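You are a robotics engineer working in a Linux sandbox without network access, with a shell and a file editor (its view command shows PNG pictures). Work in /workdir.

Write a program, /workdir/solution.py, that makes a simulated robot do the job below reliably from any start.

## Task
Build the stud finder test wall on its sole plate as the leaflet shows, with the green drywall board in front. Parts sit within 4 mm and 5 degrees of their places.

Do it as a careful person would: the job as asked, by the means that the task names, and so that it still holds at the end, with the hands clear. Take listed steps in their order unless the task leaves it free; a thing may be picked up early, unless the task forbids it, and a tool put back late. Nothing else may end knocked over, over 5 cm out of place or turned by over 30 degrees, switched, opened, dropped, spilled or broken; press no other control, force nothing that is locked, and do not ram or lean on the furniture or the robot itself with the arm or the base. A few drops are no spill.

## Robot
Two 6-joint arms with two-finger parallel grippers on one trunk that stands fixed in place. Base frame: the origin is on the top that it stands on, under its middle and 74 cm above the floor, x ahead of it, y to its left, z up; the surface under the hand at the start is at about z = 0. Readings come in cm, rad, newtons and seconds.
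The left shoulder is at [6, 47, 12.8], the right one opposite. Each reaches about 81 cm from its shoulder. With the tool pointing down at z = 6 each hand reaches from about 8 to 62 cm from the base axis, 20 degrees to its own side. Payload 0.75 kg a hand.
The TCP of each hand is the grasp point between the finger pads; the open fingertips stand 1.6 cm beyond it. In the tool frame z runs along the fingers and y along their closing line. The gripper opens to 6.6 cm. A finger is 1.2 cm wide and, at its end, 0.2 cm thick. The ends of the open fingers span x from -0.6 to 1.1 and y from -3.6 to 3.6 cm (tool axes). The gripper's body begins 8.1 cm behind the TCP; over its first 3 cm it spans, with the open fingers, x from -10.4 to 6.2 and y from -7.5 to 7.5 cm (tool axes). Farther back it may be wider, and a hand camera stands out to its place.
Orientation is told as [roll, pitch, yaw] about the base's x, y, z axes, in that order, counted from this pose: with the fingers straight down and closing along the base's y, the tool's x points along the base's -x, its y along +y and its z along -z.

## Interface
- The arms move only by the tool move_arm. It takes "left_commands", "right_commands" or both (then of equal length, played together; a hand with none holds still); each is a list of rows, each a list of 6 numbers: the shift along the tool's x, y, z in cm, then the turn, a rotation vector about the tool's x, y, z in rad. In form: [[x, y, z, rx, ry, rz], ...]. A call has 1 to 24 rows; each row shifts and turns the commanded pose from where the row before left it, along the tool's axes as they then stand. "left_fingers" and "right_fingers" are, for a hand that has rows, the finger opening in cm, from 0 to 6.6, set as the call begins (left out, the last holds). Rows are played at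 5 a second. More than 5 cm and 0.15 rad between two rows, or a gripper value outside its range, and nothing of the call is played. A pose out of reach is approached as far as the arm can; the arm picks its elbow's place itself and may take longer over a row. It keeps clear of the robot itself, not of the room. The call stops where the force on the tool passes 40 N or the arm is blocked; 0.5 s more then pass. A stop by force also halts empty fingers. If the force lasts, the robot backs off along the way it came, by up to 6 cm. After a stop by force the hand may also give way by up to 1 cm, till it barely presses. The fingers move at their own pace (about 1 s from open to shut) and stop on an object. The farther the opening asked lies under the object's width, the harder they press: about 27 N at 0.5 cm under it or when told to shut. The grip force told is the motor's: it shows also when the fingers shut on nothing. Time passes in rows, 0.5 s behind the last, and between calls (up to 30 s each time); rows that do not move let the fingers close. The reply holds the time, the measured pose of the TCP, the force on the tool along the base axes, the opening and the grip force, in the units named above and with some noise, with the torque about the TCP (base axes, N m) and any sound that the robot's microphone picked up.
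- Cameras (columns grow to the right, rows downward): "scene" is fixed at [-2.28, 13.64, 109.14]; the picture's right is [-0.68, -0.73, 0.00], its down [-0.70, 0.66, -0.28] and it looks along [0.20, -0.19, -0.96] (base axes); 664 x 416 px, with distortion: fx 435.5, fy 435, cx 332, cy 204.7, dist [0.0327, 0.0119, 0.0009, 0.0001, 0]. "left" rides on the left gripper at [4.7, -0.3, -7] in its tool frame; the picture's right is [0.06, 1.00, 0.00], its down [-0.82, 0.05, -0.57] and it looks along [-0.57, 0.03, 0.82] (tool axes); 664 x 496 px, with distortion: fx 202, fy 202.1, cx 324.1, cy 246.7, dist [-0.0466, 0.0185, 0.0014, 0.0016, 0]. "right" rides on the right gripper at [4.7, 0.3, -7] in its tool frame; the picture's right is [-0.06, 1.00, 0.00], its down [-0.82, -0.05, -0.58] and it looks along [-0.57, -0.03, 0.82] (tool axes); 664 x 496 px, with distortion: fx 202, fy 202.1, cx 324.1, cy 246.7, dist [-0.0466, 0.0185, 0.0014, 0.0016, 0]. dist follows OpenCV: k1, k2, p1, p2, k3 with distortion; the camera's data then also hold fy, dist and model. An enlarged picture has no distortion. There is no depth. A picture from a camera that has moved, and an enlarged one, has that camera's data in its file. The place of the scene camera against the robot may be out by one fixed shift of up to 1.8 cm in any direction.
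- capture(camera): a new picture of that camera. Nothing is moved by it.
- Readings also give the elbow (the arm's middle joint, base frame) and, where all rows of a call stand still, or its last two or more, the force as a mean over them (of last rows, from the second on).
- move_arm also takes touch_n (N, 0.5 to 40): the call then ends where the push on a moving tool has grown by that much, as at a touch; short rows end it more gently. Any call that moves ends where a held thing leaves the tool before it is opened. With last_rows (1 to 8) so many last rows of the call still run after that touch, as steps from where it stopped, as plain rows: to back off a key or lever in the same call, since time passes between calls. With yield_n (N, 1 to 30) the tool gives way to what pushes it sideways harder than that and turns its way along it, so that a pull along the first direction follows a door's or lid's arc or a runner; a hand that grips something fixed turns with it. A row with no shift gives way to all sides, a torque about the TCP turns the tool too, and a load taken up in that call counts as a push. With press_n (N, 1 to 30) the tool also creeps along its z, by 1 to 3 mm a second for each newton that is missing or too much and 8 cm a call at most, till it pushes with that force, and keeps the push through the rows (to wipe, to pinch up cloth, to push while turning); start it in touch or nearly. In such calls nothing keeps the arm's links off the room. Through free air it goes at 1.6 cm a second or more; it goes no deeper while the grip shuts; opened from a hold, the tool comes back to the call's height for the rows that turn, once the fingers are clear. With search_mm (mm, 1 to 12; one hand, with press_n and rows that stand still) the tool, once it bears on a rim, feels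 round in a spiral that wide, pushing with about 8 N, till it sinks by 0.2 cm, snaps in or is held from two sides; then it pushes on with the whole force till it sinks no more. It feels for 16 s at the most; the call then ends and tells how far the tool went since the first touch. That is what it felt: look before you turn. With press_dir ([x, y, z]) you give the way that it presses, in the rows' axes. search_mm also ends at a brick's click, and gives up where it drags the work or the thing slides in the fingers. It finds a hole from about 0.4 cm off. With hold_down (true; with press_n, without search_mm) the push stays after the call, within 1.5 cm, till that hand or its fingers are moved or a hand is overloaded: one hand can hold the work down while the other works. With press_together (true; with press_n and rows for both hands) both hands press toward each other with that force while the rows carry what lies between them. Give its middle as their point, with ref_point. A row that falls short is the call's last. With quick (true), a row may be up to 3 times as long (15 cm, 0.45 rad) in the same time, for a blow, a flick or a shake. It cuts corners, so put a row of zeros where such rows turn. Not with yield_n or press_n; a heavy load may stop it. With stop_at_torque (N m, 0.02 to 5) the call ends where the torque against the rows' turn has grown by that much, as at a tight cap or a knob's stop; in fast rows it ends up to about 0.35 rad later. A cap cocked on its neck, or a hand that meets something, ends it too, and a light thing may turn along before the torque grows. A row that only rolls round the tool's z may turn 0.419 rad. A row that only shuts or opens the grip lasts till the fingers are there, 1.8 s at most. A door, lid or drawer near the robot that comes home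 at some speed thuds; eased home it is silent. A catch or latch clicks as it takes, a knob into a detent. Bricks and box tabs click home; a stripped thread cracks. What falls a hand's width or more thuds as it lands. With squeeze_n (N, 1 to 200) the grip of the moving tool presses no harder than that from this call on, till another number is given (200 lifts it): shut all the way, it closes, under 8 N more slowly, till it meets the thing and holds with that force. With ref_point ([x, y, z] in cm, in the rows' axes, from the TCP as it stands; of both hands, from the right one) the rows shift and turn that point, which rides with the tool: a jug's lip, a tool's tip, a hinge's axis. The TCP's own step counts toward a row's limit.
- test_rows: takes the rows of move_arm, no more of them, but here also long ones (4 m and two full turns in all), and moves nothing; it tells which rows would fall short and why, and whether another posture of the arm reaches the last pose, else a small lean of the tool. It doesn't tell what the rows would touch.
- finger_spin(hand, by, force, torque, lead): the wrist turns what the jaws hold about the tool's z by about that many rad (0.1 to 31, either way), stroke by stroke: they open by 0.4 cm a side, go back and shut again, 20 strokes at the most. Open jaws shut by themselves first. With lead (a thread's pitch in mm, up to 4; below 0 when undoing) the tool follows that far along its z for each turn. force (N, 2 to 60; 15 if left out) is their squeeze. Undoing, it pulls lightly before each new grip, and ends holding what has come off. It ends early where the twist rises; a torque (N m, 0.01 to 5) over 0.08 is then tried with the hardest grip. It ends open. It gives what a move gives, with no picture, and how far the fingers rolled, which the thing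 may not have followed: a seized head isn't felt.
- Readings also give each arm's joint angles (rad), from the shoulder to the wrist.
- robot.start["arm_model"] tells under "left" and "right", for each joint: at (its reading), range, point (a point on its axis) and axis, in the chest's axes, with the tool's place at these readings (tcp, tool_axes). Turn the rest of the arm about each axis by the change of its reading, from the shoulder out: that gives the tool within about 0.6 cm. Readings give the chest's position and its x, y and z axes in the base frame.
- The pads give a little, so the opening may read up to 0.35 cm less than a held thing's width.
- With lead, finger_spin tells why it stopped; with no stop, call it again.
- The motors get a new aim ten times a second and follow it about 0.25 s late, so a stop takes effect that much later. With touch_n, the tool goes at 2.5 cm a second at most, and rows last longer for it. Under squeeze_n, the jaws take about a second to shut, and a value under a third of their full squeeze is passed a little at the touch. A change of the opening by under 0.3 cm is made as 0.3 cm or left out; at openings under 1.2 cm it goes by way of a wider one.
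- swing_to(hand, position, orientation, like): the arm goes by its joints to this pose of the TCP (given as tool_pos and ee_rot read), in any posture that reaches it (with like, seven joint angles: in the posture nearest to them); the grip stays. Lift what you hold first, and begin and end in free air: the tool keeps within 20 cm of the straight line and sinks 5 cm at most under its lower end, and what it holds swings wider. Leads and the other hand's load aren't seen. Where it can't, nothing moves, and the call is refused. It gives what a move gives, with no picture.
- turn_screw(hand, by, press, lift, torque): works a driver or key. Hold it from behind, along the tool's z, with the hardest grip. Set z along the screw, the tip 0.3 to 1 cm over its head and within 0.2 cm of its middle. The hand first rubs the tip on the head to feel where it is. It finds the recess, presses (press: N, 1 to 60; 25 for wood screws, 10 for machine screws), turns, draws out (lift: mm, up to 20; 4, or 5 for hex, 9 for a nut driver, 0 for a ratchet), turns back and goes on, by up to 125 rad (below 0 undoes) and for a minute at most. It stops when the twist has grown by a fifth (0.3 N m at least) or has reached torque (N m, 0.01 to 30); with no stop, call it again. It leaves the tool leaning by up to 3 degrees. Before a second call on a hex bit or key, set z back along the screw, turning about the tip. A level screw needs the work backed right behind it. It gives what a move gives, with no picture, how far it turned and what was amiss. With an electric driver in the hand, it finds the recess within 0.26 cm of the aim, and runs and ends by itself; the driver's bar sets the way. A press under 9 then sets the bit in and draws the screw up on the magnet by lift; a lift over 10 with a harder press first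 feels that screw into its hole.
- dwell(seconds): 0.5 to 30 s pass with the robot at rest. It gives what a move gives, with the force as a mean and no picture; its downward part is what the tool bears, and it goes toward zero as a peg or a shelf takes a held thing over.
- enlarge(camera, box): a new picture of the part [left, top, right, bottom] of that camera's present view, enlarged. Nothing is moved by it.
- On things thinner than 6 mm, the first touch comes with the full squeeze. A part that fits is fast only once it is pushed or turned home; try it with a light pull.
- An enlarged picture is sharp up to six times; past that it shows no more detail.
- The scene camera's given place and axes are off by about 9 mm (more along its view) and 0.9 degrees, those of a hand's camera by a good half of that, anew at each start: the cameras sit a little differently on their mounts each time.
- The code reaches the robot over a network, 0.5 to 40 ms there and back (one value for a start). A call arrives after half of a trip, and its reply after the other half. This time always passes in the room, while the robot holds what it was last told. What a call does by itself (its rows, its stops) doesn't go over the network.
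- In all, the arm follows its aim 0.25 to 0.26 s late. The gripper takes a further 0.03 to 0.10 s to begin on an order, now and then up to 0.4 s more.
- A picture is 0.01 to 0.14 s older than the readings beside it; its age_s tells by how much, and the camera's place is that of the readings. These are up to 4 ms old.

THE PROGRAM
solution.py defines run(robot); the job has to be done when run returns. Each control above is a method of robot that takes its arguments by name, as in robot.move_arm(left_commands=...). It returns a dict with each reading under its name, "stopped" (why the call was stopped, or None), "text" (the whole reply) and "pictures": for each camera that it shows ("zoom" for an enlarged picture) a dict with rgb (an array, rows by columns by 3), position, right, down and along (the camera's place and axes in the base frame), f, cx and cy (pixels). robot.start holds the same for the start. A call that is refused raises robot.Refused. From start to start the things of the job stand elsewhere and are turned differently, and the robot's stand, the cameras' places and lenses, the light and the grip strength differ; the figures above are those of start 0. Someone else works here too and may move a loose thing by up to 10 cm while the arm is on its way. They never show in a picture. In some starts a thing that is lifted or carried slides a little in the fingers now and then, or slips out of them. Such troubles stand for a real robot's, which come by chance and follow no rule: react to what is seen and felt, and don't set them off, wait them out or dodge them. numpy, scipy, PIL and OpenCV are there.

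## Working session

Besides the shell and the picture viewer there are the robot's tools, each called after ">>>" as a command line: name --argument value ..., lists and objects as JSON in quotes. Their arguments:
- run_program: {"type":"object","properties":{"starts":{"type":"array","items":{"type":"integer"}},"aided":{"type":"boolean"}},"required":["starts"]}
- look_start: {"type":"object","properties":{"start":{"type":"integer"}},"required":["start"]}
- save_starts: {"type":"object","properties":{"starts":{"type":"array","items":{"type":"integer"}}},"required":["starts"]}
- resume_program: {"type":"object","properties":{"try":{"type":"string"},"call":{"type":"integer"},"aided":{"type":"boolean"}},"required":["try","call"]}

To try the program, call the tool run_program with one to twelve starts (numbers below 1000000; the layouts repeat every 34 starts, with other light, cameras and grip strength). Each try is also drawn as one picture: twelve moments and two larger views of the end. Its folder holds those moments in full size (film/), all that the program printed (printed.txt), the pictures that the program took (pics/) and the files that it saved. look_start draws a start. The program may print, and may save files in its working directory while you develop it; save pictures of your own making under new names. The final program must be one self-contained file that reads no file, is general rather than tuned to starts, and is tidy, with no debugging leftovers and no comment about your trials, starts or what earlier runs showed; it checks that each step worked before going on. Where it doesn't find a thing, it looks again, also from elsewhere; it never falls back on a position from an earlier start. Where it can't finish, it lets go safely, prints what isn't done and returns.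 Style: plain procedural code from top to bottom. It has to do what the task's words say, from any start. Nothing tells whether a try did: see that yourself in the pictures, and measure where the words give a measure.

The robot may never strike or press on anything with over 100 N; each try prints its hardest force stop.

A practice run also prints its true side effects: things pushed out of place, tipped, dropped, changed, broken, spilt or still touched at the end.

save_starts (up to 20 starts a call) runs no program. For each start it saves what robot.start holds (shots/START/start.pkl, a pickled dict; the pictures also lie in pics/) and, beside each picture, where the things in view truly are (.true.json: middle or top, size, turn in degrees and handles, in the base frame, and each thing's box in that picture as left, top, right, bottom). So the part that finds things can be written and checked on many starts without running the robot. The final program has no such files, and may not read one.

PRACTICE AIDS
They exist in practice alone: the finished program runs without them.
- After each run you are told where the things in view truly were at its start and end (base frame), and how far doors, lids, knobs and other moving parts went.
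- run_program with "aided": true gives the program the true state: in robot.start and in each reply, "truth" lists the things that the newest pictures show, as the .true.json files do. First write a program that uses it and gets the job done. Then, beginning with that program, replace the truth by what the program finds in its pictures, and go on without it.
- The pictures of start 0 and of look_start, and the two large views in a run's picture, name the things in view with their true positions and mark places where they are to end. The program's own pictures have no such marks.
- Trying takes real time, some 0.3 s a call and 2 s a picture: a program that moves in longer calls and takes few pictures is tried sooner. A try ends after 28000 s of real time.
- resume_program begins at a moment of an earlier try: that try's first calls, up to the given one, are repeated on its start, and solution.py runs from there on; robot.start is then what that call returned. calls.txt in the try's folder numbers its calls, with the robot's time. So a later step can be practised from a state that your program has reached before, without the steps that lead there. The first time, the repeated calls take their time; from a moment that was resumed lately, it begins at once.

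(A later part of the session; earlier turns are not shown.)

```bash
cd /workdir && cat src/80_job.py
```

```text
# ---------------------------------------------------------------- measuring a part against the wall

def align(view, wall, blockers):
    """The view shifted, as far as its hand may be off, to where it best shows the wall."""
    rows, T = [], view["T"]
    for thing in wall:
        edges = edges_in_view(view, thing, [other for other in wall if other is not thing] + blockers)[0]
        directions = edges[:, 3:12].reshape(-1, 3) @ thing["T"][:3, :3].T
        rows.append(np.c_[apply(thing["T"], edges[:, :3]), directions.reshape(-1, 9), edges[:, 12:]])
    shape = dict(edges=np.vstack(rows))
    move = best_guess([view], shape, view["cov"], lambda moves: T @ moves @ inverse(T))
    return dict(view, T=T @ inverse(move))


def refit(views, wall, name, T, spread, blockers):
    """Copies of the views and of the wall, fitted with the named part starting out at T."""
    views, wall = [dict(view) for view in views], {key: dict(thing) for key, thing in wall.items()}
    part = wall[name]
    spreads = {key: WALL_SPREAD for key, thing in wall.items() if thing.get("seated")}
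    spreads[name] = spread
    if part.get("hand"):
        part["grip"] = part["grip"] @ inverse(part["T"]) @ T
    part["T"] = T
    fit(views, wall, spreads, (4, 3, 2, 1.5), blockers)
    return views, wall


def square(thing):
    """Set a held part square to the pads and midway between them, as their grip does."""
    off = untwist(shift(*-PAD) @ thing["grip"] @ thing["hold"] @ shift(*PAD)) * SLIDES
    tool = thing["T"] @ inverse(thing["grip"])
    thing["grip"] = shift(*PAD) @ twist(off) @ shift(*-PAD) @ inverse(thing["hold"])
    thing["T"] = tool @ thing["grip"]


def close_view(world, hand, name, afresh):
    """An enlarged view of a part and of what is around its foot; afresh, of all the sole plate too."""
    part, arms = world["things"][name], world["arms"]
    foot, corners = apply(part["T"], foot_of(part["shape"])), corners_of(part)
    if part.get("hand") == hand:
        pad = apply(tool_of(arms[hand]), [PAD])
        corners = np.vstack([pad, corners[np.linalg.norm(corners - pad, axis=1) > 6]])
    points = [corners] + [foot + step for step in np.vstack([np.eye(3), -np.eye(3)]) * 5]
    points += [corners_of(world["things"]["sole plate"])] * afresh
    return behind(look_closely(world, hand, np.vstack(points)), arm_solids(arms[OTHER[hand]]))


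def other_pose(views, part, spread, width):
    """Where else the views suggest a part is: within width times its spread, or slid up or down."""
    T, shape = part["T"], part["shape"]
    if not width:
        slid = grid([T], [0], [0], sorted(ticks(2.4, 0.08), key=abs))
        return slid[sum(scores([view], shape, slid, 1.2 * view["zoom"], 999) for view in views).argmax()]
    pivot = T @ inverse(part["grip"]) if part.get("hand") else T
    cov = np.diag((width * spread * (SLIDES + 0.1 if part.get("hand") else 1)) ** 2)
    local = inverse(pivot) @ T
    return pivot @ best_guess(views, shape, cov, lambda moves: pivot @ moves @ local) @ local


def watch(world, name, hands=HANDS, afresh=False):
    """Measure, with the cameras of these hands, how a part stands to the wall."""
    wall = wall_of(world, name)
    part, held = wall[name], bool(wall[name].get("hand"))
    blockers = [thing for key, thing in world["things"].items() if key not in wall]
    if held and afresh:
        square(part)
    views = [close_view(world, hand, name, afresh) for hand in hands]
    aligned = [align(view, [wall[key] for key in wall if key != name], blockers + [part]) for view in views]
    trials = [refit(start, wall, name, part["T"], GRIP_SPREAD if held else SNUG_SPREAD, blockers)
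              for start in (views, aligned)]
    views, wall = max(trials, key=lambda trial: merit(*trial[1].values()))
    spread, margin = (GRIP_SPREAD, 4) if held else (SEAT_SPREAD, 20)
    for width in (1, 2.5, None):
        if agreement(wall[name]) > 0.8 and not afresh:
            break
        bare = [behind(view, blockers + [wall[key] for key in wall if key != name]) for view in views]
        trial = refit(views, wall, name, other_pose(bare, wall[name], spread, width), spread, blockers)
        if merit(trial[1][name]) > merit(wall[name]) + margin and merit(*trial[1].values()) > merit(*wall.values()):
            views, wall = trial
    if agreement(wall[name]) < 0.4:
        if afresh:
            raise Trouble(f"the {name} is not where it should be")
        return watch(world, name, hands, afresh=True)
    for key, thing in wall.items():
        world["things"][key].update(thing)
    for view in views:
        learn(world["arms"][view["hand"]], view)


def post(world, hand, name, T):
    """Send the free hand to where it sees the part at T and the wall."""
    for vantage in vantages(world, hand, name, T)[:4]:
        try:
            return travel(world, hand, vantage, WIDE_OPEN)
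        except Trouble:
            continue
    raise Trouble(f"no view of the {name}")


# ---------------------------------------------------------------- taking a part and putting it down

def overhead(arm, T, rise):
    """T raised by as much of the rise as the arm comfortably reaches."""
    poses = grid([T], [0], [0], np.linspace(max(rise, 0), 0, 16))
    costs = strain(arm, poses)
    return poses[np.argmax(costs <= max(0.9, costs.min()))]


def sight(world, hand, name, reach):
    """Measure a resting part that is within reach of where it is expected."""
    arm, things = world["arms"][hand], world["things"]
    view, thing = look(world, hand), dict(things[name])
    others = [other for key, other in things.items() if name not in key]
    near = grid([thing["T"]], ticks(reach, reach / 8), ticks(reach, reach / 8))
    away = np.linalg.norm(near[:, :3, 3] - thing["T"][:3, 3], axis=1) / reach
    thing["T"] = near[np.argmax(scores([behind(view, others)], thing["shape"], near, 2.5) - 0.03 * away)]
    fit([view], {name: thing}, {name: resting_spread(thing) * reach / 4}, (6, 4, 3, 2),
        [other for key, other in things.items() if key != name])
    if thing["matched"] < 15 or agreement(thing) < 0.42:
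        raise Trouble(f"the {name} is no longer where it was")
    learn(arm, view)
    remember(world, name, thing)


def pick(world, name, hand, hold):
    """Take a part, looking at it again as the hand comes nearer; at a board first from its side."""
    arm, things = world["arms"][hand], world["things"]
    width = width_in(things[name]["shape"], hold)
    top = corners_of(things[name])[:, 2].max()
    pad = apply(things[name]["T"] @ hold, PAD)[2]
    board = things[name]["shape"]["kind"] == "board"
    for sides, reach in [((-6, 6), 2.4), ((0,), 0.8)] if board else [((0,), 2.0)]:
        lookouts = [overhead(arm, things[name]["T"] @ shift(0, side, 0) @ hold,
                             max(OVERHEAD + 1.5, top + 5) - pad) for side in sides]
        travel(world, hand, min(lookouts, key=lambda T: strain(arm, T) - T[2, 3]), WIDE_OPEN)
        sight(world, hand, name, reach)
    rest(world, hand, 3, spread_for(world, name, width))
    for height, sideways in ((top + 2.4 - pad, 0.3), (0, 0.15)):
        settle(world, hand, raised(things[name]["T"] @ hold, top + 2.4 - pad), 0.3, 1.0, tries=2, step=2.5)
        settle(world, hand, raised(things[name]["T"] @ hold, height), sideways, 0.2, tries=3)
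        sight(world, hand, name, 0.8)
    thing = things[name]
    settle(world, hand, thing["T"] @ hold, 0.1, 0.15)
    rest(world, hand, 7, 0)
    if abs(arm["opening"] - width + 0.1) > 0.45:
        raise Trouble(f"the fingers missed the {name}")
    if distance_from_wall(world, thing) > 0:
        world["origins"][name] = thing["T"]
    thing.update(hand=hand, hold=hold, grip=inverse(tool_of(arm)) @ thing["T"], width=arm["opening"])
    square(thing)
    lift(world, name)


def lift(world, name):
    """Draw a held part straight up, slowly while it may be in an opening."""
    thing = world["things"][name]
    hand, arm = thing["hand"], world["arms"][thing["hand"]]
    glide(world, hand, overhead(arm, tool_of(arm), 3.5), 0.8)
    glide(world, hand, overhead(arm, tool_of(arm), OVERHEAD - corners_of(thing)[:, 2].min()), 2.0)


def withdraw(world, hand):
    """Raise an open hand straight up, clear of the parts."""
    arm = world["arms"][hand]
    for rise, step in ((3.5, 0.8), (OVERHEAD + 3, 2.0)):
        rise = min(rise, OVERHEAD + 3 - tool_of(arm)[2, 3])
        if rise > 1:
            glide(world, hand, overhead(arm, tool_of(arm), rise), step)


def let_go(world, name):
    """Open the fingers a little and draw them up off the part."""
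    thing = world["things"][name]
    hand = thing.pop("hand")
    rest(world, hand, 5, thing["width"] + EASE[thing["shape"]["kind"]])
    withdraw(world, hand)


def carry(world, name, T):
    """Take a held part over the other things, see if it has shifted in the fingers, and lower it to T."""
    thing = world["things"][name]
    hand, arm = thing["hand"], world["arms"][thing["hand"]]
    travel(world, hand, overhead(arm, T @ inverse(thing["grip"]), OVERHEAD - T[2, 3]))
    with contextlib.suppress(Trouble):
        watch(world, name, [hand], afresh=True)
    glide(world, hand, overhead(arm, T @ inverse(thing["grip"]), OVERHEAD - T[2, 3]), 2.0)
    glide(world, hand, T @ inverse(thing["grip"]), 2.0)


def steer(world, name, T, sideways, height, tries=5, step=1.0):
    """Bring a held part's foot to where T puts it."""
    thing = world["things"][name]
    foot = apply(thing["grip"], foot_of(thing["shape"]))
    settle(world, thing["hand"], T @ inverse(thing["grip"]), sideways, height, foot, tries, step)


def heights_over(thing, T):
    """How far the corners of a part's foot are above where T puts them."""
    foot = foot_of(thing["shape"])
    return (apply(thing["T"], foot) - apply(T, foot))[:, 2]


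def height_over(thing, T):
    return heights_over(thing, T).mean()


def set_down(world, name, spot):
    """Rest a held part on the table, or back in its holder."""
    thing = world["things"][name]
    carry(world, name, raised(spot, 4.5))
    for _ in range(6):
        steer(world, name, raised(spot, 3.0), 0.08, 0.3, 8)
        steer(world, name, raised(spot, 1.5), 9, 0.3, 1, 0.4)
        if height_over(thing, spot) < 1.9:
            break
    steer(world, name, raised(spot, 0.6), 0.15, 0.2)
    steer(world, name, raised(spot, -0.3), 9, 0.1, 2, 0.3)
    hand = thing["hand"]
    let_go(world, name)
    thing["T"] = spot
    park(world, hand)


def put_back(world, name):
    """Return a held part to where it was taken from; failing that, rest it on whatever is below."""
    thing = world["things"][name]
    try:
        lift(world, name)
        set_down(world, name, world["origins"][name])
    except (Trouble, KeyError):
        while thing.get("hand"):
            before = thing["T"]
            with contextlib.suppress(Trouble):
                steer(world, name, raised(before, -1.0), 9, 0.3, 1, 0.4)
            if thing.get("hand") and height_over(thing, before) > -0.3:
                let_go(world, name)


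# ---------------------------------------------------------------- setting a part in its seat

def line_up(world, name, T):
    """Hover a held part where a nod of the shoulder will bring it to T; say how far it had to go."""
    thing = world["things"][name]
    arm, before = world["arms"][thing["hand"]], apply(thing["T"], foot_of(thing["shape"]))
    q = joints_for(arm, T @ inverse(thing["grip"]))
    if np.isnan(q).any():
        raise Trouble(f"the {name} cannot be lined up")
    hover = true_links(arm, nod(arm, q, apply(thing["grip"], foot_of(thing["shape"])), -0.5))[2]
    steer(world, name, hover @ thing["grip"], AIM[thing["shape"]["kind"]], 0.22, 14)
    return np.linalg.norm(apply(thing["T"], foot_of(thing["shape"])) - before, axis=1).max()


def dip(world, name, T):
    """Raise or lower a held part to the height of T."""
    thing = world["things"][name]
    arm, foot = world["arms"][thing["hand"]], apply(thing["grip"], foot_of(thing["shape"]))
    follow(world, thing["hand"], nod(arm, arm["q"], foot, height_over(thing, T))[None], 0.6)
    arm["in_step"] = False


def enter(world, name, seat, gate):
    """Line a part up over an opening and dip it in; lift and look again if it lands on the rim."""
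    thing = world["things"][name]
    kind, rim = thing["shape"]["kind"], seat @ shift(0, 0, gate)
    post(world, OTHER[thing["hand"]], name, raised(rim, 0.5))
    watch(world, name, afresh=True)
    steer(world, name, raised(rim, 1.1), 0.2, 0.3)
    for attempt in range(18):
        for _ in range(3):
            watch(world, name)
            if gate > SHOULDER_Z:
                rim = through_hole(world, name, seat) @ shift(0, 0, gate)
            if line_up(world, name, rim) < 0.45:
                break
        dip(world, name, raised(rim, -PRESS[kind] - 0.02 * attempt))
        if -0.35 < height_over(thing, rim) < -0.12:
            dip(world, name, raised(thing["T"], -0.3))
        if height_over(thing, rim) < -0.25:
            watch(world, name)
            if height_over(thing, rim) < -0.3 and heights_over(thing, rim).max() < -0.15:
                return
        for _ in range(4):
            lowest = heights_over(thing, rim).min()
            if lowest < 0.2:
                dip(world, name, raised(thing["T"], 0.55 - lowest))
    raise Trouble(f"the {name} does not go in")


def insert(world, name, seat):
    """Take a held part through its openings and down into its seat."""
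    thing = world["things"][name]
    kind = thing["shape"]["kind"]
    carry(world, name, seat @ shift(0, np.sign(world["places"][name][1]) * 2.0, GATES[kind][0] + 2.5))
    for gate in GATES[kind]:
        if gate != GATES[kind][0]:
            steer(world, name, seat @ shift(0, 0, gate + 1.5), 0.3, 0.3, 3, 0.8)
        enter(world, name, seat, gate)
    height = RELEASE[kind] or -0.15
    if kind == "board":
        tips = apply(seat @ inverse(thing["grip"]), [FINGER["tip"], FINGER["heel"]])
        height = np.clip(WALL_TOP - 0.15 - tips[:, 2].min(), 0.3, 1.5)
    steer(world, name, raised(seat, height), 9, 0.15, 3, 0.4)


def move_part(world, name):
    """Take a part to its seat and see how it sits there, or take it to a relay."""
    hand, hold, spot, last = choose(world, name)
    things = world["things"]
    try:
        pick(world, name, hand, hold)
        if not last:
            return set_down(world, name, spot)
        try:
            insert(world, name, spot)
        except Trouble:
            if not things[name].get("hand"):
                raise
            lift(world, name)
            insert(world, name, spot)
        let_go(world, name)
    except Trouble:
        world["failures"].setdefault(name, []).append((hand, hold))
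        if things[name].get("hand"):
            put_back(world, name)
        else:
            rest(world, hand, 5, max(world["arms"][hand]["opening"], width_in(things[name]["shape"], hold) + 0.9))
            withdraw(world, hand)
        raise
    things[name]["T"] = spot
    watch(world, name, afresh=True)
    if not sits(world, name):
        post(world, hand, name, spot)
        things[name]["T"] = spot
        watch(world, name, afresh=True)
    for each in (hand, OTHER[hand]):
        park(world, each)


# ---------------------------------------------------------------- the job

def fit_part(world, name):
    """Bring one part to its place; after any trouble, look the table over and start again."""
    things, in_doubt, trouble = world["things"], False, f"the {name} does not stay in its place"
    for _ in range(8):
        try:
            if in_doubt or name not in things:
                take_stock(world)
            if name not in things:
                raise Trouble(f"the {name} is nowhere to be seen")
            if not sits(world, name):
                move_part(world, name)
            if sits(world, name):
                things[name]["seated"] = True
                return
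            in_doubt = False
        except Trouble as error:
            in_doubt, trouble = True, error
    raise Trouble(trouble)


def places(world):
    """Each part's place on the sole plate, in the leaflet's order; the far pine stud comes first."""
    things = world["things"]
    pines = sorted(("pine stud 1", "pine stud 2"), key=lambda name: distance_from_wall(world, things[name]))
    far = -np.sign(apply(inverse(things["sole plate"]["T"]), middle_of(things[pines[1]]))[0]) * STUD_X
    return {pines[0]: (far, 0, FLOOR), pines[1]: (-far, 0, FLOOR), "steel stud": (0, 0, FLOOR),
            "top plate": (0, 0, FLOOR + SHOULDER_Z), "copper pipe": (COPPER_X, 0, FLOOR),
            "white pipe": (WHITE_X, 0, FLOOR), "blue conduit": (BLUE_X, 0, FLOOR),
            "plywood board": (0, SLOT_Y, FLOOR), "drywall board": (0, -SLOT_Y, FLOOR)}


def run(robot):
    world = {"robot": robot, "arms": {hand: new_arm(hand) for hand in HANDS},
             "things": {}, "last seen": {}, "origins": {}, "failures": {}}
    things = world["things"]
    note(world, robot.start)
    try:
        for hand, arm in world["arms"].items():
            swing(world, hand, arm["q"] + (0, -0.22, 0.06, 0, 0.06, 0))
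            park(world, hand)
            calibrate_mount(world, hand)
        for _ in range(2):
            if not all(name in things for name in kit()):
                take_stock(world)
        if not all(name in things for name in ("sole plate", "pine stud 1", "pine stud 2")):
            raise Trouble("the sole plate or a pine stud is nowhere to be seen")
        world["places"] = places(world)
        for name in world["places"]:
            fit_part(world, name)
    except Trouble as trouble:
        print("Stopped:", trouble)
    missing = [name for name in kit() if name != "leaflet"
               and not (things.get(name, {}).get("seated") and sits(world, name))]
    print("Not in place: " + ", ".join(missing) if missing else "The wall is built.")
```

```bash
cd /workdir && cat src/30_vision.py src/60_seeing.py
```

```text
# ---------------------------------------------------------------- pictures
# A view is a picture without distortion, with the pose of the hand that took it and that pose's
# covariance.  A thing is a dict with a "shape", a pose "T" and, while held, a "hand" and a "grip".

def new_view(picture, hand, T, cov, mount):
    lens = np.array([picture["f"], picture.get("fy", picture["f"]), picture["cx"], picture["cy"]])
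    rgb = picture["rgb"].astype(np.float32)
    clear = np.ones(rgb.shape[:2], np.uint8)
    if "dist" in picture:
        K = np.array([[lens[0], 0, lens[2]], [0, lens[1], lens[3]], [0, 0, 1]])
        maps = cv2.initUndistortRectifyMap(K, np.array(picture["dist"], float), None, K,
                                           rgb.shape[1::-1], cv2.CV_32FC1)
        rgb = cv2.remap(rgb, *maps, cv2.INTER_CUBIC, borderMode=cv2.BORDER_REPLICATE)
        clear = cv2.remap(clear, *maps, cv2.INTER_NEAREST)
    clear = cv2.erode(clear, np.ones((7, 7)), borderValue=0)
    image = cv2.GaussianBlur(rgb, (0, 0), 0.6)
    grain = np.median(np.abs(image[:, 2:] - image[:, :-2]))
    return dict(image=image, lens=lens, depth=np.float32(clear) * 500, grain=grain, hand=hand,
                T=T, prior=T, cov=cov, mount=mount, zoom=max(1, lens[0] / 300), maps={})


def camera_of(view):
    return view["T"] @ view["mount"]


def to_pixels(view, X):
    return X[..., :2] / np.maximum(X[..., 2:], 0.3) * view["lens"][:2] + view["lens"][2:]


def pixel_of(view, points):
    return to_pixels(view, apply(inverse(camera_of(view)), points))


def lookup(view, X):
    """Rows and columns of points in the camera's frame, and whether they are in clear view."""
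    height, width = view["depth"].shape
    pixel = to_pixels(view, X) + 0.5
    col = np.clip(pixel[..., 0], 0, width - 1).astype(int)
    row = np.clip(pixel[..., 1], 0, height - 1).astype(int)
    return row, col, (X[..., 2] < view["depth"][row, col]) & (X[..., 2] > 1)


def mask_fingers(view, opening):
    for side in (-1, 1):
        p = finger_points(opening, side)
        corners = [p["heel"], p["tip"], p["outer"], p["knee"], p["knee"] + (0, side * 15, 0),
                   (-2, side * 20, -7.5), (-2, p["inner"][1], -7.5), p["inner"]]
        polygon = np.int32(to_pixels(view, apply(inverse(view["mount"]), corners)))
        cv2.fillPoly(view["depth"], [polygon], 0)
        cv2.polylines(view["depth"], [polygon], True, 0, int(view["lens"][0] / 35))


def edge_points(edges, T):
    """Edge samples at poses T in the camera's frame: points, directions in the picture, shown."""
    R, origin = np.swapaxes(T[..., :3, :3], -1, -2), T[..., None, :3, 3]
    X, tangent = edges[:, :3] @ R + origin, edges[:, 3:6] @ R
    first, second = ((edges[:, i:i + 3] @ R * X).sum(-1) <= 0 for i in (6, 9))
    shown = np.where(edges[:, 13] < 0, first ^ second, first | second)
    if edges[:, 12].any():
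        side = np.cross(tangent, X)
        reach = np.maximum((side ** 2).sum(-1) - edges[:, 12] ** 2, 0.01)
        X = X + side * (edges[:, 12] / np.sqrt(reach))[..., None]
    return X, tangent[..., :2] * X[..., 2:] - X[..., :2] * tangent[..., 2:], shown


def solids(things, grow=0.0):
    """The boxes of things: the poses that take a point into each box's frame, and half sizes."""
    boxes = [(shift(*np.negative(middle)) @ inverse(thing["T"]), np.add(half, grow))
             for thing in things for middle, half in thing["shape"]["boxes"]]
    return (np.array([box[0] for box in boxes]).reshape(-1, 4, 4),
            np.array([box[1] for box in boxes]).reshape(-1, 1, 3))


def first_hit(boxes, eye, points):
    """Where the ray from the eye to each point first meets a box, as a share of the way."""
    start = apply(boxes[0], eye[None])
    ray = apply(boxes[0], points) - start + 1e-9
    a, b = (-boxes[1] - start) / ray, (boxes[1] - start) / ray
    enter, leave = np.minimum(a, b).max(-1), np.maximum(a, b).min(-1)
    return np.where((enter < leave) & (leave > 0), enter, np.inf).min(0, initial=np.inf)


def hidden(boxes, eye, points):
    return first_hit(boxes, eye, points) < 1


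def behind(view, things):
    """A copy of the view in which what lies behind the things no longer counts as in view."""
    height, width = view["depth"].shape
    pixels = np.stack(np.meshgrid(np.arange(1.5, width, 4), np.arange(1.5, height, 4)), -1)
    rays = np.dstack([(pixels - view["lens"][2:]) / view["lens"][:2], np.ones(pixels.shape[:2])])
    camera = camera_of(view)
    depth = first_hit(solids(things), camera[:3, 3], apply(camera, rays.reshape(-1, 3)))
    depth = cv2.resize(np.float32(depth.clip(0, 500).reshape(rays.shape[:2])), (width, height),
                       interpolation=cv2.INTER_NEAREST)
    return dict(view, depth=np.minimum(view["depth"], depth + 1.0))


def edges_in_view(view, thing, others):
    """The edge samples that a view shows, their points and their directions in the picture."""
    camera, edges = camera_of(view), thing["shape"]["edges"]
    X, along, shown = edge_points(edges, inverse(camera) @ thing["T"])
    shown &= lookup(view, X)[2] & (np.linalg.norm(along, axis=1) > 0.08 * X[:, 2])
    points = apply(camera, X[shown])
    covered = hidden(solids(others, 0.03), camera[:3, 3], points)
    if thing["shape"]["kind"] != "pipe":
        covered |= hidden(solids([thing], -0.03), camera[:3, 3], points)
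    shown[shown] = ~covered
    return edges[shown], X[shown], unit(along[shown])


def find_edges(view, thing, others, radius):
    """For each edge sample in view, up to three edges of the picture within radius pixels."""
    edges, X, along = edges_in_view(view, thing, others)
    if not len(edges):
        return None
    pixel = to_pixels(view, X)
    across = np.c_[-along[:, 1], along[:, 0]]
    steps = np.arange(-radius - 1, radius + 1.01, 0.5)
    profile = 0
    for aside in (-2, -1, 0, 1, 2):
        spot = np.float32((pixel + aside * along)[:, None] + steps[:, None] * across[:, None])
        profile = profile + cv2.remap(view["image"], spot, None, cv2.INTER_LINEAR) / 5
    slope = profile[:, 2:] - profile[:, :-2]
    strength = np.sqrt((slope ** 2).mean(-1)) * ((edges[:, 13:] <= 0) | (slope.sum(-1) > 0))
    before, peak, after = strength[:, :-2], strength[:, 1:-1], strength[:, 2:]
    floor = 0.8 + 0.6 * view["grain"]
    weight = (peak > before) * (peak >= after) * np.clip((peak - floor) / (peak + 3 * floor), 0, 1)
    place = steps[2:-2] + 0.25 * (before - after) / np.minimum(before - 2 * peak + after, -1e-6)
    best = np.argsort(-weight, axis=1)[:, :3]
    offset = np.take_along_axis(place, best, 1).clip(-radius, radius)
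    return dict(edges=edges, across=across, place=(pixel * across).sum(1)[:, None] + offset,
                weight=np.take_along_axis(weight, best, 1))


def edge_errors(view, thing, found, scale):
    """Each sample's distance from its likeliest edge, its weight, its point and the gradient."""
    camera = camera_of(view)
    X = edge_points(found["edges"], inverse(camera) @ thing["T"])[0]
    error = (to_pixels(view, X) * found["across"]).sum(1)[:, None] - found["place"]
    weight = found["weight"] / (1 + (error / scale) ** 2) ** 2
    best = (np.arange(len(X)), weight.argmax(1))
    slope = found["across"] * view["lens"][:2] / X[:, 2:]
    gradient = np.c_[slope, -(slope * X[:, :2]).sum(1) / X[:, 2]] @ camera[:3, :3].T
    return error[best], weight[best], apply(camera, X), gradient


def fit(views, things, spreads, radii, blockers=()):
    """Adjust the views' hands, and the things named in spreads, till the edges match.

    A spread gives the six standard deviations of a thing's pose: in its own frame, or in the
    tool's frame if it is held.  Each thing is given "seen" and "matched" counts of its samples.
    """
    holders = {view["hand"]: i for i, view in reversed(list(enumerate(views)))}
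    slots = {name: len(views) + i for i, name in enumerate(spreads)}
    starts = [view["prior"] for view in views]
    starts += [things[name]["grip" if things[name].get("hand") else "T"] for name in spreads]
    priors = [np.linalg.inv(view["cov"]) for view in views]
    priors += [np.diag(1 / np.square(spread)) for spread in spreads.values()]
    x = np.zeros((len(starts), 6))
    x[:len(views)] = [untwist(inverse(view["prior"]) @ view["T"]) for view in views]

    def update():
        for i, view in enumerate(views):
            view["T"] = starts[i] @ twist(x[i])
        for name, i in slots.items():
            if things[name].get("hand"):
                things[name]["grip"] = twist(x[i]) @ starts[i]
            else:
                things[name]["T"] = starts[i] @ twist(x[i])
        for thing in things.values():
            if thing.get("hand") in holders:
                thing["T"] = views[holders[thing["hand"]]]["T"] @ thing["grip"]

    update()
    for radius in radii:
        marks = []
        for (i, view), (name, thing) in itertools.product(enumerate(views), things.items()):
            others = [other for other in things.values() if other is not thing] + list(blockers)
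            found = find_edges(view, thing, others, radius * view["zoom"])
            if found:
                marks.append((i, name, found))
        for scale in (0.6, 0.4, 0.3, 0.3):
            normal, pull = np.zeros((x.size, x.size)), np.zeros(x.size)
            for i, prior in enumerate(priors):
                normal[6 * i:6 * i + 6, 6 * i:6 * i + 6] = prior
                pull[6 * i:6 * i + 6] = prior @ x[i]
            for i, name, found in marks:
                view, thing = views[i], things[name]
                error, weight, points, gradient = edge_errors(
                    view, thing, found, scale * radius * view["zoom"])
                movers = [(i, view["T"], -1)]
                pivot = thing["T"]
                if thing.get("hand") in holders:
                    pivot = views[holders[thing["hand"]]]["T"]
                    movers.append((holders[thing["hand"]], pivot, 1))
                if name in slots:
                    movers.append((slots[name], pivot, 1))
                J = np.zeros((len(error), x.size))
                for slot, frame, sign in movers:
                    g = sign * gradient @ frame[:3, :3]
                    J[:, 6 * slot:6 * slot + 6] += np.c_[g, np.cross(apply(inverse(frame), points), g)]
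                weight = weight / view["zoom"]
                normal += J.T @ (J * weight[:, None])
                pull += J.T @ (weight * error)
            x -= np.linalg.solve(normal, pull).reshape(-1, 6)
            update()
    cov = np.linalg.inv(normal)
    for i, view in enumerate(views):
        view["fitted"] = cov[6 * i:6 * i + 6, 6 * i:6 * i + 6]
    for thing in things.values():
        thing["seen"] = thing["matched"] = 0
    for i, name, found in marks:
        error, weight = edge_errors(views[i], things[name], found, 1.0)[:2]
        things[name]["seen"] += len(error)
        things[name]["matched"] += np.sum((weight > 0.02) & (abs(error) < 0.8 * views[i]["zoom"]))


def edge_map(view, slack):
    """For each of eight directions, how near each pixel is to an edge that runs that way."""
    if slack not in view["maps"]:
        image = cv2.GaussianBlur(view["image"], (0, 0), 0.8)
        dx, dy = (np.int16(10 * cv2.Sobel(image, cv2.CV_32F, *d)) for d in ((1, 0), (0, 1)))
        floor = 50 + 35 * view["grain"]
        ridge = cv2.Canny(dx, dy, floor, 1.6 * floor, L2gradient=True) > 0
        channel = (np.float32(dx) ** 2 + np.float32(dy) ** 2).argmax(-1)[..., None]
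        angle = np.arctan2(np.take_along_axis(dx, channel, 2), -np.take_along_axis(dy, channel, 2))
        layers = []
        for k in range(8):
            chosen = ridge & (np.cos(2 * angle[..., 0] - k * np.pi / 4) > np.cos(44 * DEG))
            distance = cv2.distanceTransform(np.uint8(~chosen), cv2.DIST_L2, 3)
            near = np.exp(-0.5 * (np.minimum(distance, 50) / slack) ** 2)
            layers.append(near - 0.6 * cv2.GaussianBlur(near, (0, 0), 4 * slack) - 0.25)
        view["maps"][slack] = np.float16(layers)
    return view["maps"][slack]


def colour_map(view, colour):
    """How well each pixel matches a colour, with the grey table as neutral; glaring red says little."""
    if colour not in view["maps"]:
        level = np.log(view["image"].clip(0) + 4)
        tint = level[..., ::2] - level[..., 1:2]
        plain = (abs(tint) < 0.22).all(-1) & (view["depth"] > 0) & (level[..., 1] > 3.8)
        if plain.sum() > 2000:
            tint = tint - np.median(tint[plain], axis=0)
        miss = (tint - COLOURS[colour][:2]) / COLOURS[colour][2:]
        miss[..., 0] /= np.interp(view["image"][..., 0], (220, 252), (1, 3))
        view["maps"][colour] = np.float16(np.exp(-0.25 * (miss ** 2).sum(-1)) - 0.5)
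    return view["maps"][colour]


def scores(views, shape, poses, slack, samples=110, floor=-1.0):
    """How well the views agree with the shape at each of the poses; no view counts below the floor."""
    edges = shape["edges"][::max(1, len(shape["edges"]) // samples)]
    total = np.zeros(len(poses))
    for view, first in itertools.product(views, range(0, len(poses), 4000)):
        T = inverse(camera_of(view)) @ poses[first:first + 4000]
        X, along, shown = edge_points(edges, T)
        row, col, clear = lookup(view, X)
        way = np.rint(np.arctan2(along[..., 1], along[..., 0]) * 8 / np.pi).astype(int) % 8
        match = np.float32(edge_map(view, slack)[way, row, col])
        score = (match * (shown & clear)).sum(1) / max(1, len(edges))
        if "skin" in shape:
            R = np.swapaxes(T[:, :3, :3], 1, 2)
            X = shape["skin"][:, :3] @ R + T[:, None, :3, 3]
            row, col, clear = lookup(view, X)
            clear &= (shape["skin"][:, 3:] @ R * X).sum(-1) <= 0
            match = np.float32(colour_map(view, shape["colour"])[row, col])
            score += (np.minimum(match, 0.15) * clear).sum(1) / len(shape["skin"])
        total[first:first + 4000] += np.maximum(score, floor)
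    return total


def best_guess(views, shape, cov, place):
    """The move, within a covariance, after which the views best show a shape; place gives its poses."""
    random, best = np.random.default_rng(0), np.zeros(6)
    for width, slack in ((1.6, 3.0), (0.4, 1.2)):
        steps = best + random.normal(size=(2000, 6)) * np.linspace(0, width, 2000)[:, None]
        moves = np.array([twist(move) for move in steps @ np.linalg.cholesky(cov).T])
        total = sum(scores([view], shape, place(moves), slack * view["zoom"]) for view in views)
        choice = np.argmax(total - 0.003 * (steps ** 2).sum(1))
        best = steps[choice]
    return moves[choice]


def grid(turned, xs, ys, zs=(0,)):
    """Each of some poses at each of a grid of shifts."""
    shifts = np.array(list(itertools.product(xs, ys, zs)))
    poses = np.repeat(np.array(turned)[None], len(shifts), axis=0)
    poses[..., :3, 3] += shifts[:, None]
    return poses.reshape(-1, 4, 4)


def ticks(reach, step):
    return np.arange(-int(reach / step), int(reach / step) + 1) * step
< truncated lines 296-315 >
...], {"fingers": fingers}, {"fingers": [0.5] * 3 + [0.4 * DEG] * 3}, (8, 5, 3, 2))
    arm.update(mount=inverse(fingers["grip"]) @ told, picture=picture)


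def blank_view(arm):
    """A view that only tells what the hand's camera would have in sight."""
    view = new_view(arm["picture"], arm["hand"], tool_of(arm), None, arm["mount"])
    mask_fingers(view, arm["opening"])
    return view


def view_from(arm, picture):
    """The view of a picture just taken."""
    view = dict(new_view(picture, arm["hand"], None, None, arm["mount"]), q=arm["q"])
    mask_fingers(view, arm["opening"])
    expect(arm, view)
    return view


def look(world, hand):
    return view_from(world["arms"][hand], ask(world, "capture", camera=hand)["pictures"][hand])


def look_closely(world, hand, points):
    """An enlarged view of the part of the picture that holds the points."""
    arm = world["arms"][hand]
    whole = blank_view(arm)
    size = np.array(whole["depth"].shape[::-1])
    pixels = pixel_of(whole, points).clip(0, size)
    half = size * np.clip((np.ptp(pixels, axis=0) / size).max() + 0.05, 1 / 4, 1) / 2
    middle = np.clip((pixels.min(0) + pixels.max(0)) / 2, half, size - half)
    box = np.int32(np.r_[middle - half, middle + half]).tolist()
    return view_from(arm, ask(world, "enlarge", camera=hand, box=box)["pictures"]["zoom"])


def agreement(thing):
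    """The share of a thing's edge samples that the last fit matched."""
    return thing["matched"] / (thing["seen"] + 6)


def upright(thing):
    return thing["T"][2, 2] > np.cos(15 * DEG)


def merit(*things):
    return sum(1.5 * thing["matched"] - 0.5 * thing["seen"] for thing in things)


def resting_spread(thing):
    """How far off a rough guess at a loose thing may be, in its own frame."""
    kind, rise = thing["shape"]["kind"], abs(thing["T"][2, :3])
    propped = rise.max() < np.cos(2 * DEG) and (kind == "plate" or not upright(thing))
    height, tilt = (0.6, 4 * DEG) if propped else (0.03, 1e-4)
    spread = np.r_[np.where(rise > 0.7, height, 1.5), np.where(rise > 0.7, 10 * DEG, tilt)]
    if upright(thing) and kind in ("pipe", "board"):
        spread[3:5] = 4 * DEG, 4 * DEG if kind == "pipe" else 0.2 * DEG
    return spread


def sole_in(view, xs, ys, yaws):
    """Search one view for the sole plate."""
    shape = sole_shape()
    poses = grid([flat(0, 0, 0, yaw) for yaw in yaws], xs, ys)
    trials = []
    for i in np.argsort(-scores([view], shape, poses, 3, 60))[:4]:
        sole, copy = dict(shape=shape, T=poses[i]), dict(view)
        fit([copy], {"sole": sole}, {"sole": [9, 9, 1e-3, 1e-4, 1e-4, 0.5]}, (8, 5, 3, 2))
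        trials.append(dict(sole, relative=inverse(sole["T"]) @ copy["T"]))
    best = max(trials, key=lambda sole: sole["matched"])
    return best if best["matched"] > 130 and agreement(best) > 0.7 else None


def find_sole(world, views):
    """Settle where the sole plate is, and let it correct the arms and their views."""
    sightings = [None] * len(views)
    for i in list(range(len(views))) * 2:
        found = [sole["T"] for sole in sightings if sole]
        if found and not sightings[i]:
            x, y = found[0][:2, 3]
            sightings[i] = sole_in(views[i], x + ticks(9, 0.8), y + ticks(9, 0.8),
                                   yaw_of(found[0]) + ticks(15 * DEG, 5 * DEG))
        elif not found:
            sightings[i] = sole_in(views[i], np.arange(12, 50, 0.9), ticks(35, 0.9),
                                   ticks(48 * DEG, 6 * DEG) - 90 * DEG)
    means = [np.mean([sole["T"] for sole, view in zip(sightings, views)
                      if sole and view["hand"] == hand] or np.nan, axis=0) for hand in HANDS]
    if any(np.isnan(mean).any() for mean in means):
        return False
    mean = np.mean(means, axis=0)
    sole = world["things"]["sole plate"] = dict(shape=sole_shape(), T=flat(*mean[:3, 3], yaw_of(mean)))
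    now = {hand: arm["q"] for hand, arm in world["arms"].items()}
    for view, sighting in sorted(zip(views, sightings), key=lambda pair: not pair[1]):
        arm = world["arms"][view["hand"]]
        take_reading(arm, view["q"])
        expect(arm, view)
        if sighting:
            view["T"] = sole["T"] @ sighting["relative"]
            fit([view], {"sole plate": sole}, {}, (3, 2))
            learn(arm, view)
            view["prior"], view["cov"] = view["T"], view["fitted"]
    for hand, arm in world["arms"].items():
        take_reading(arm, now[hand])
    return True


def stances(shape):
    """The ways in which a thing may stand, turned all round, with its middle on the z axis."""
    middle, half = shape["boxes"][0]
    ways = {"stud": [(np.eye(4), half[2], 90, 15)],
            "plate": [(np.eye(4), half[2], 180, 6)],
            "pipe": [(spin(1, tilt * DEG), half[2] + 0.6, 180, step)
                     for tilt, step in ((0, 360), (4, 60), (8, 36))],
            "board": [(spin(0, tilt * DEG), middle[2] + 0.8, 90, 6) for tilt in (-7, 0, 7)],
            "leaflet": [(np.eye(4), half[2], 48, 4)]}[shape["kind"]]
    return [flat(0, 0, height, (yaw - 90) * DEG) @ T @ shift(*np.negative(middle))
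            for T, height, reach, step in ways for yaw in np.arange(-reach, reach, step)]


def sprawls(shape):
    """The ways in which a fallen part may lie: on the table, on a block, or propped on one."""
    (middle, half), along_x = shape["boxes"][0], spin(1, 90 * DEG)
    sides = {"stud": [along_x, along_x @ spin(2, 90 * DEG)], "pipe": [along_x],
             "plate": [np.eye(4)], "board": [spin(0, 90 * DEG)]}[shape["kind"]]
    poses, step = [], 10 if shape["kind"] == "stud" else 6
    for side, (lift, slope) in itertools.product(sides, ((0, 0), (3, 0), (1.6, 1), (2.5, 1))):
        height = abs(side[2, :3]) @ half + lift
        lying = spin(1, slope * np.arcsin(lift / max(half))) @ side @ shift(*np.negative(middle))
        poses += [flat(0, 0, height, yaw * DEG) @ lying for yaw in range(0, 360 if slope else 180, step)]
    return poses


def reversals(thing):
    """The poses with which the plate or a lying stud is easily confused: end for end."""
    kind, T = thing["shape"]["kind"], thing["T"]
    if kind == "stud" and not upright(thing):
        axis = int(abs(T[2, 1]) > 0.7)
        return [T @ shift(0, 0, length) @ spin(axis, np.pi) for length in (SHOULDER_Z, 13.3)]
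    return [T @ spin(2, np.pi)] if kind == "plate" else []


def middle_of(thing):
    return apply(thing["T"], thing["shape"]["boxes"][0][0])


def sketches(shape, height, fallen):
    """Rough likenesses of a thing at the origin: its colour, and the sides of a slim one."""
    kind, half, none = shape["kind"], shape["boxes"][0][1], (0, 0, 0)
    slim = kind in ("stud", "pipe", "plate")
    cores = [np.outer((0.6, 0.9, 1.2, 1.5, 1.8), (0, 0, height))]
    if kind == "leaflet":
        cores = [rectangle(0, 0, 13, 4, 20)]
    elif kind == "plate" or slim and fallen:
        rod = np.outer(np.linspace(-0.6, 0.6, 7), (max(half), 0, 0))
        cores = [apply(flat(0, 0, height + lift, yaw * DEG), rod)
                 for yaw in range(0, 180, 15) for lift in (0, 2.2)[:1 + fallen]]
    sides = [[line(core[0], core[-1], none, none, 1.5, 0, radius) for radius in (-half[1], half[1])]
             for core in cores]
    return [dict(colour=shape["colour"], skin=np.c_[core, np.zeros_like(core)],
                 edges=np.vstack(lines) if slim else np.zeros((0, 14))) for core, lines in zip(cores, sides)]


def evidence(views, thing):
    """How strongly the views bear out a thing that has been fitted to them, even if half hidden."""
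    each = [scores([view], thing["shape"], thing["T"][None], 1.5)[0] for view in views]
    bonus = 3 * max(0, thing["matched"] / (thing["seen"] + 60) - 0.7)
    plain = max(each) + bonus / 4 > 0.13 and agreement(thing) > 0.42
    return (np.maximum(each, -0.1).sum() + max(each) + bonus) * plain


def trial_at(views, shape, T, others):
    """A loose thing fitted to the views, starting out at T; it cannot be where another thing is."""
    thing, (middle, half) = dict(shape=shape, T=T), shape["boxes"][0]
    thing["spread"] = resting_spread(thing)
    fit([dict(view) for view in views], {"it": thing}, {"it": thing["spread"]}, (4, 3, 2), others)
    along = np.where(np.equal(half, max(half)), half, 0) * (not upright(thing))
    core = apply(thing["T"], middle + np.outer((-0.8, 0, 0.8), along))
    free = distances(solids([other for other in others if "kind" in other["shape"]]), core).min() > 0.2
    return dict(thing, evidence=evidence(views, thing) * free)


def likely_spots(views, name, height, around, fallen, others):
    """Free places on the table, those first where the views show something like the thing."""
    xs, ys = np.arange(-12, 66, 0.7), ticks(72, 0.7)
    if name == "leaflet":
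        xs, ys = np.arange(30, 70, 1.6), ticks(50, 1.6)
    elif around is not None:
        xs, ys = around[0] + ticks(13, 0.7), around[1] + ticks(13, 0.7)
    spots = grid([np.eye(4)], xs, ys)
    spots = spots[distances(solids(others), spots[:, :3, 3] + (0, 0, height + 0.5 + 3 * fallen)) > 0.3]
    likeness = [scores(views, sketch, spots, 4, floor=-0.15) for sketch in sketches(kit()[name], height, fallen)]
    return spots[np.argsort(-np.max(likeness, axis=0))]


def search(views, name, around, fallen, others):
    """The likeliest matches for a thing in views: around a place, or anywhere within reach."""
    shape = kit()[name]
    turned = sprawls(shape) if fallen else stances(shape)
    spots = likely_spots(views, name, apply(turned[0], shape["boxes"][0][0])[2], around, fallen, others)
    spots = spots[:300 if fallen else min(1500, 30000 // len(turned))]
    poses = (spots[:, None] @ np.array(turned)).reshape(-1, 4, 4)
    score = scores(views, shape, poses, 2.5, 50, -0.1)
    middles, trials = apply(poses, [shape["boxes"][0][0]])[:, 0], []
    for _ in range(3):
        best = score.argmax()
        score[np.linalg.norm(middles - middles[best], axis=1) < 3] = -np.inf
        pivot = shift(*middles[best])
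        turns = [pivot @ spin(2, yaw * DEG) @ inverse(pivot) @ poses[best] for yaw in (-6, -2, 0, 2, 6)]
        near = grid(turns, ticks(0.7, 0.3), ticks(0.7, 0.3))
        trials.append(trial_at(views, shape, near[scores(views, shape, near, 1.5).argmax()], others))
    best = max(trials, key=lambda trial: trial["evidence"] + agreement(trial))
    guesses = reversals(best)
    if agreement(best) < 0.8:
        cov = np.diag(np.minimum(best["spread"], np.repeat((0.5, 4 * DEG), 3)) ** 2)
        guesses = [T @ best_guess(views, shape, cov, lambda moves: T @ moves) for T in [best["T"]] + guesses]
    return trials + [trial_at(views, shape, T, others) for T in guesses]


def remember(world, name, thing):
    """Note where a loose thing is, and the block or stand that holds it upright."""
    things, kind = world["things"], thing["shape"]["kind"]
    things[name] = thing
    if kind in ("pipe", "board") and upright(thing) and distance_from_wall(world, thing) > 0:
        length, width = (3.2, 3.2) if kind == "pipe" else (8.3, 2.8)
        things[name + " holder"] = solid(flat(*thing["T"][:2, 3], 0, yaw_of(thing["T"])),
                                         (-length, length, -width, width, 0, 3))


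def distance_from_wall(world, thing):
    """How far a thing's middle is beside the sole plate."""
    sole = world["things"]["sole plate"]
    return (abs(apply(inverse(sole["T"]), middle_of(thing))) - sole["shape"]["boxes"][0][1])[:2].max()


def tour(world, stations):
    """Views of the table from both hands."""
    views = []
    for hand in HANDS:
        for place in stations:
            try:
                travel(world, hand, station(hand, *place), WIDE_OPEN, gap=1.3)
            except Trouble:
                continue
            views.append(look(world, hand))
        park(world, hand)
    return views


def confirm(world, name, views, last):
    """Look for a thing where it was last or, if that was over its place, in the opening below."""
    things, guesses = world["things"], [(last["T"], resting_spread(last))]
    if name != "leaflet" and distance_from_wall(world, last) < 0 and "places" in world:
        seat = min(seats(world, name), key=lambda seat: abs(wrap(yaw_of(seat) - yaw_of(last["T"]))))
        guesses = [(seat, SNUG_SPREAD), (last["T"], SEAT_SPREAD),
                   (raised(seat, GATES[last["shape"]["kind"]][-1]), SEAT_SPREAD)]
    elif name in world["failures"]:
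        return None
    trials = []
    for T, spread in guesses:
        thing = dict(shape=last["shape"], T=T, spread=spread)
        fit([dict(view) for view in views], {name: thing}, {name: spread}, (4, 3, 2), things.values())
        if evidence(views, thing) > 0.9 or agreement(thing) > 0.8:
            trials.append(thing)
    return max(trials, key=lambda thing: agreement(thing) + 0.06 * (thing["spread"] is SNUG_SPREAD),
               default=None)


def hunt(world, name, views, last):
    """Search for a thing: first around where it was last, and also lying down if it may have fallen."""
    others = [thing for key, thing in world["things"].items() if name not in key]
    screens = [thing for thing in others if thing["shape"].get("kind") != "leaflet"]
    views = [behind(view, screens) for view in views]
    trials = [trial_at(views, last["shape"], last["T"], others)] if last else []
    falls = (False, True) if last and name != "leaflet" else (False,)
    for around, fallen in itertools.product((middle_of(last), None) if last else (None,), falls):
        trials += [trial for trial in search(views, name, around, fallen, others)
                   if trial["evidence"] > 0.9 or not fallen]
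        best = max(trials, key=lambda trial: trial["evidence"])
        if best["evidence"] > (1.6 if name in world["failures"] else 0.9):
            break
    return best if best["evidence"] > 0.6 else None


def take_stock(world):
    """Look over the table, from more places if need be, till every loose thing is found."""
    things, last, views = world["things"], world["last seen"], []
    for hand in HANDS:
        park(world, hand)
    last.update({name: things.pop(name) for name in kit() if name in things and not things[name].get("seated")})
    for stations in ROUNDS:
        views += tour(world, stations)
        if "sole plate" not in things and not find_sole(world, views):
            continue
        for finder, name in itertools.product((confirm, hunt), kit()):
            if name in things or finder is confirm and name not in last:
                continue
            thing = finder(world, name, views, last.get(name))
            if thing and name != "leaflet":
                fit(views, {name: thing}, {name: thing["spread"]}, (4, 3, 2), things.values())
                for view in views:
                    view["prior"], view["cov"] = view["T"], view["fitted"]
            if thing:
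                remember(world, name, thing)
        if all(name in things for name in kit()):
            return
```

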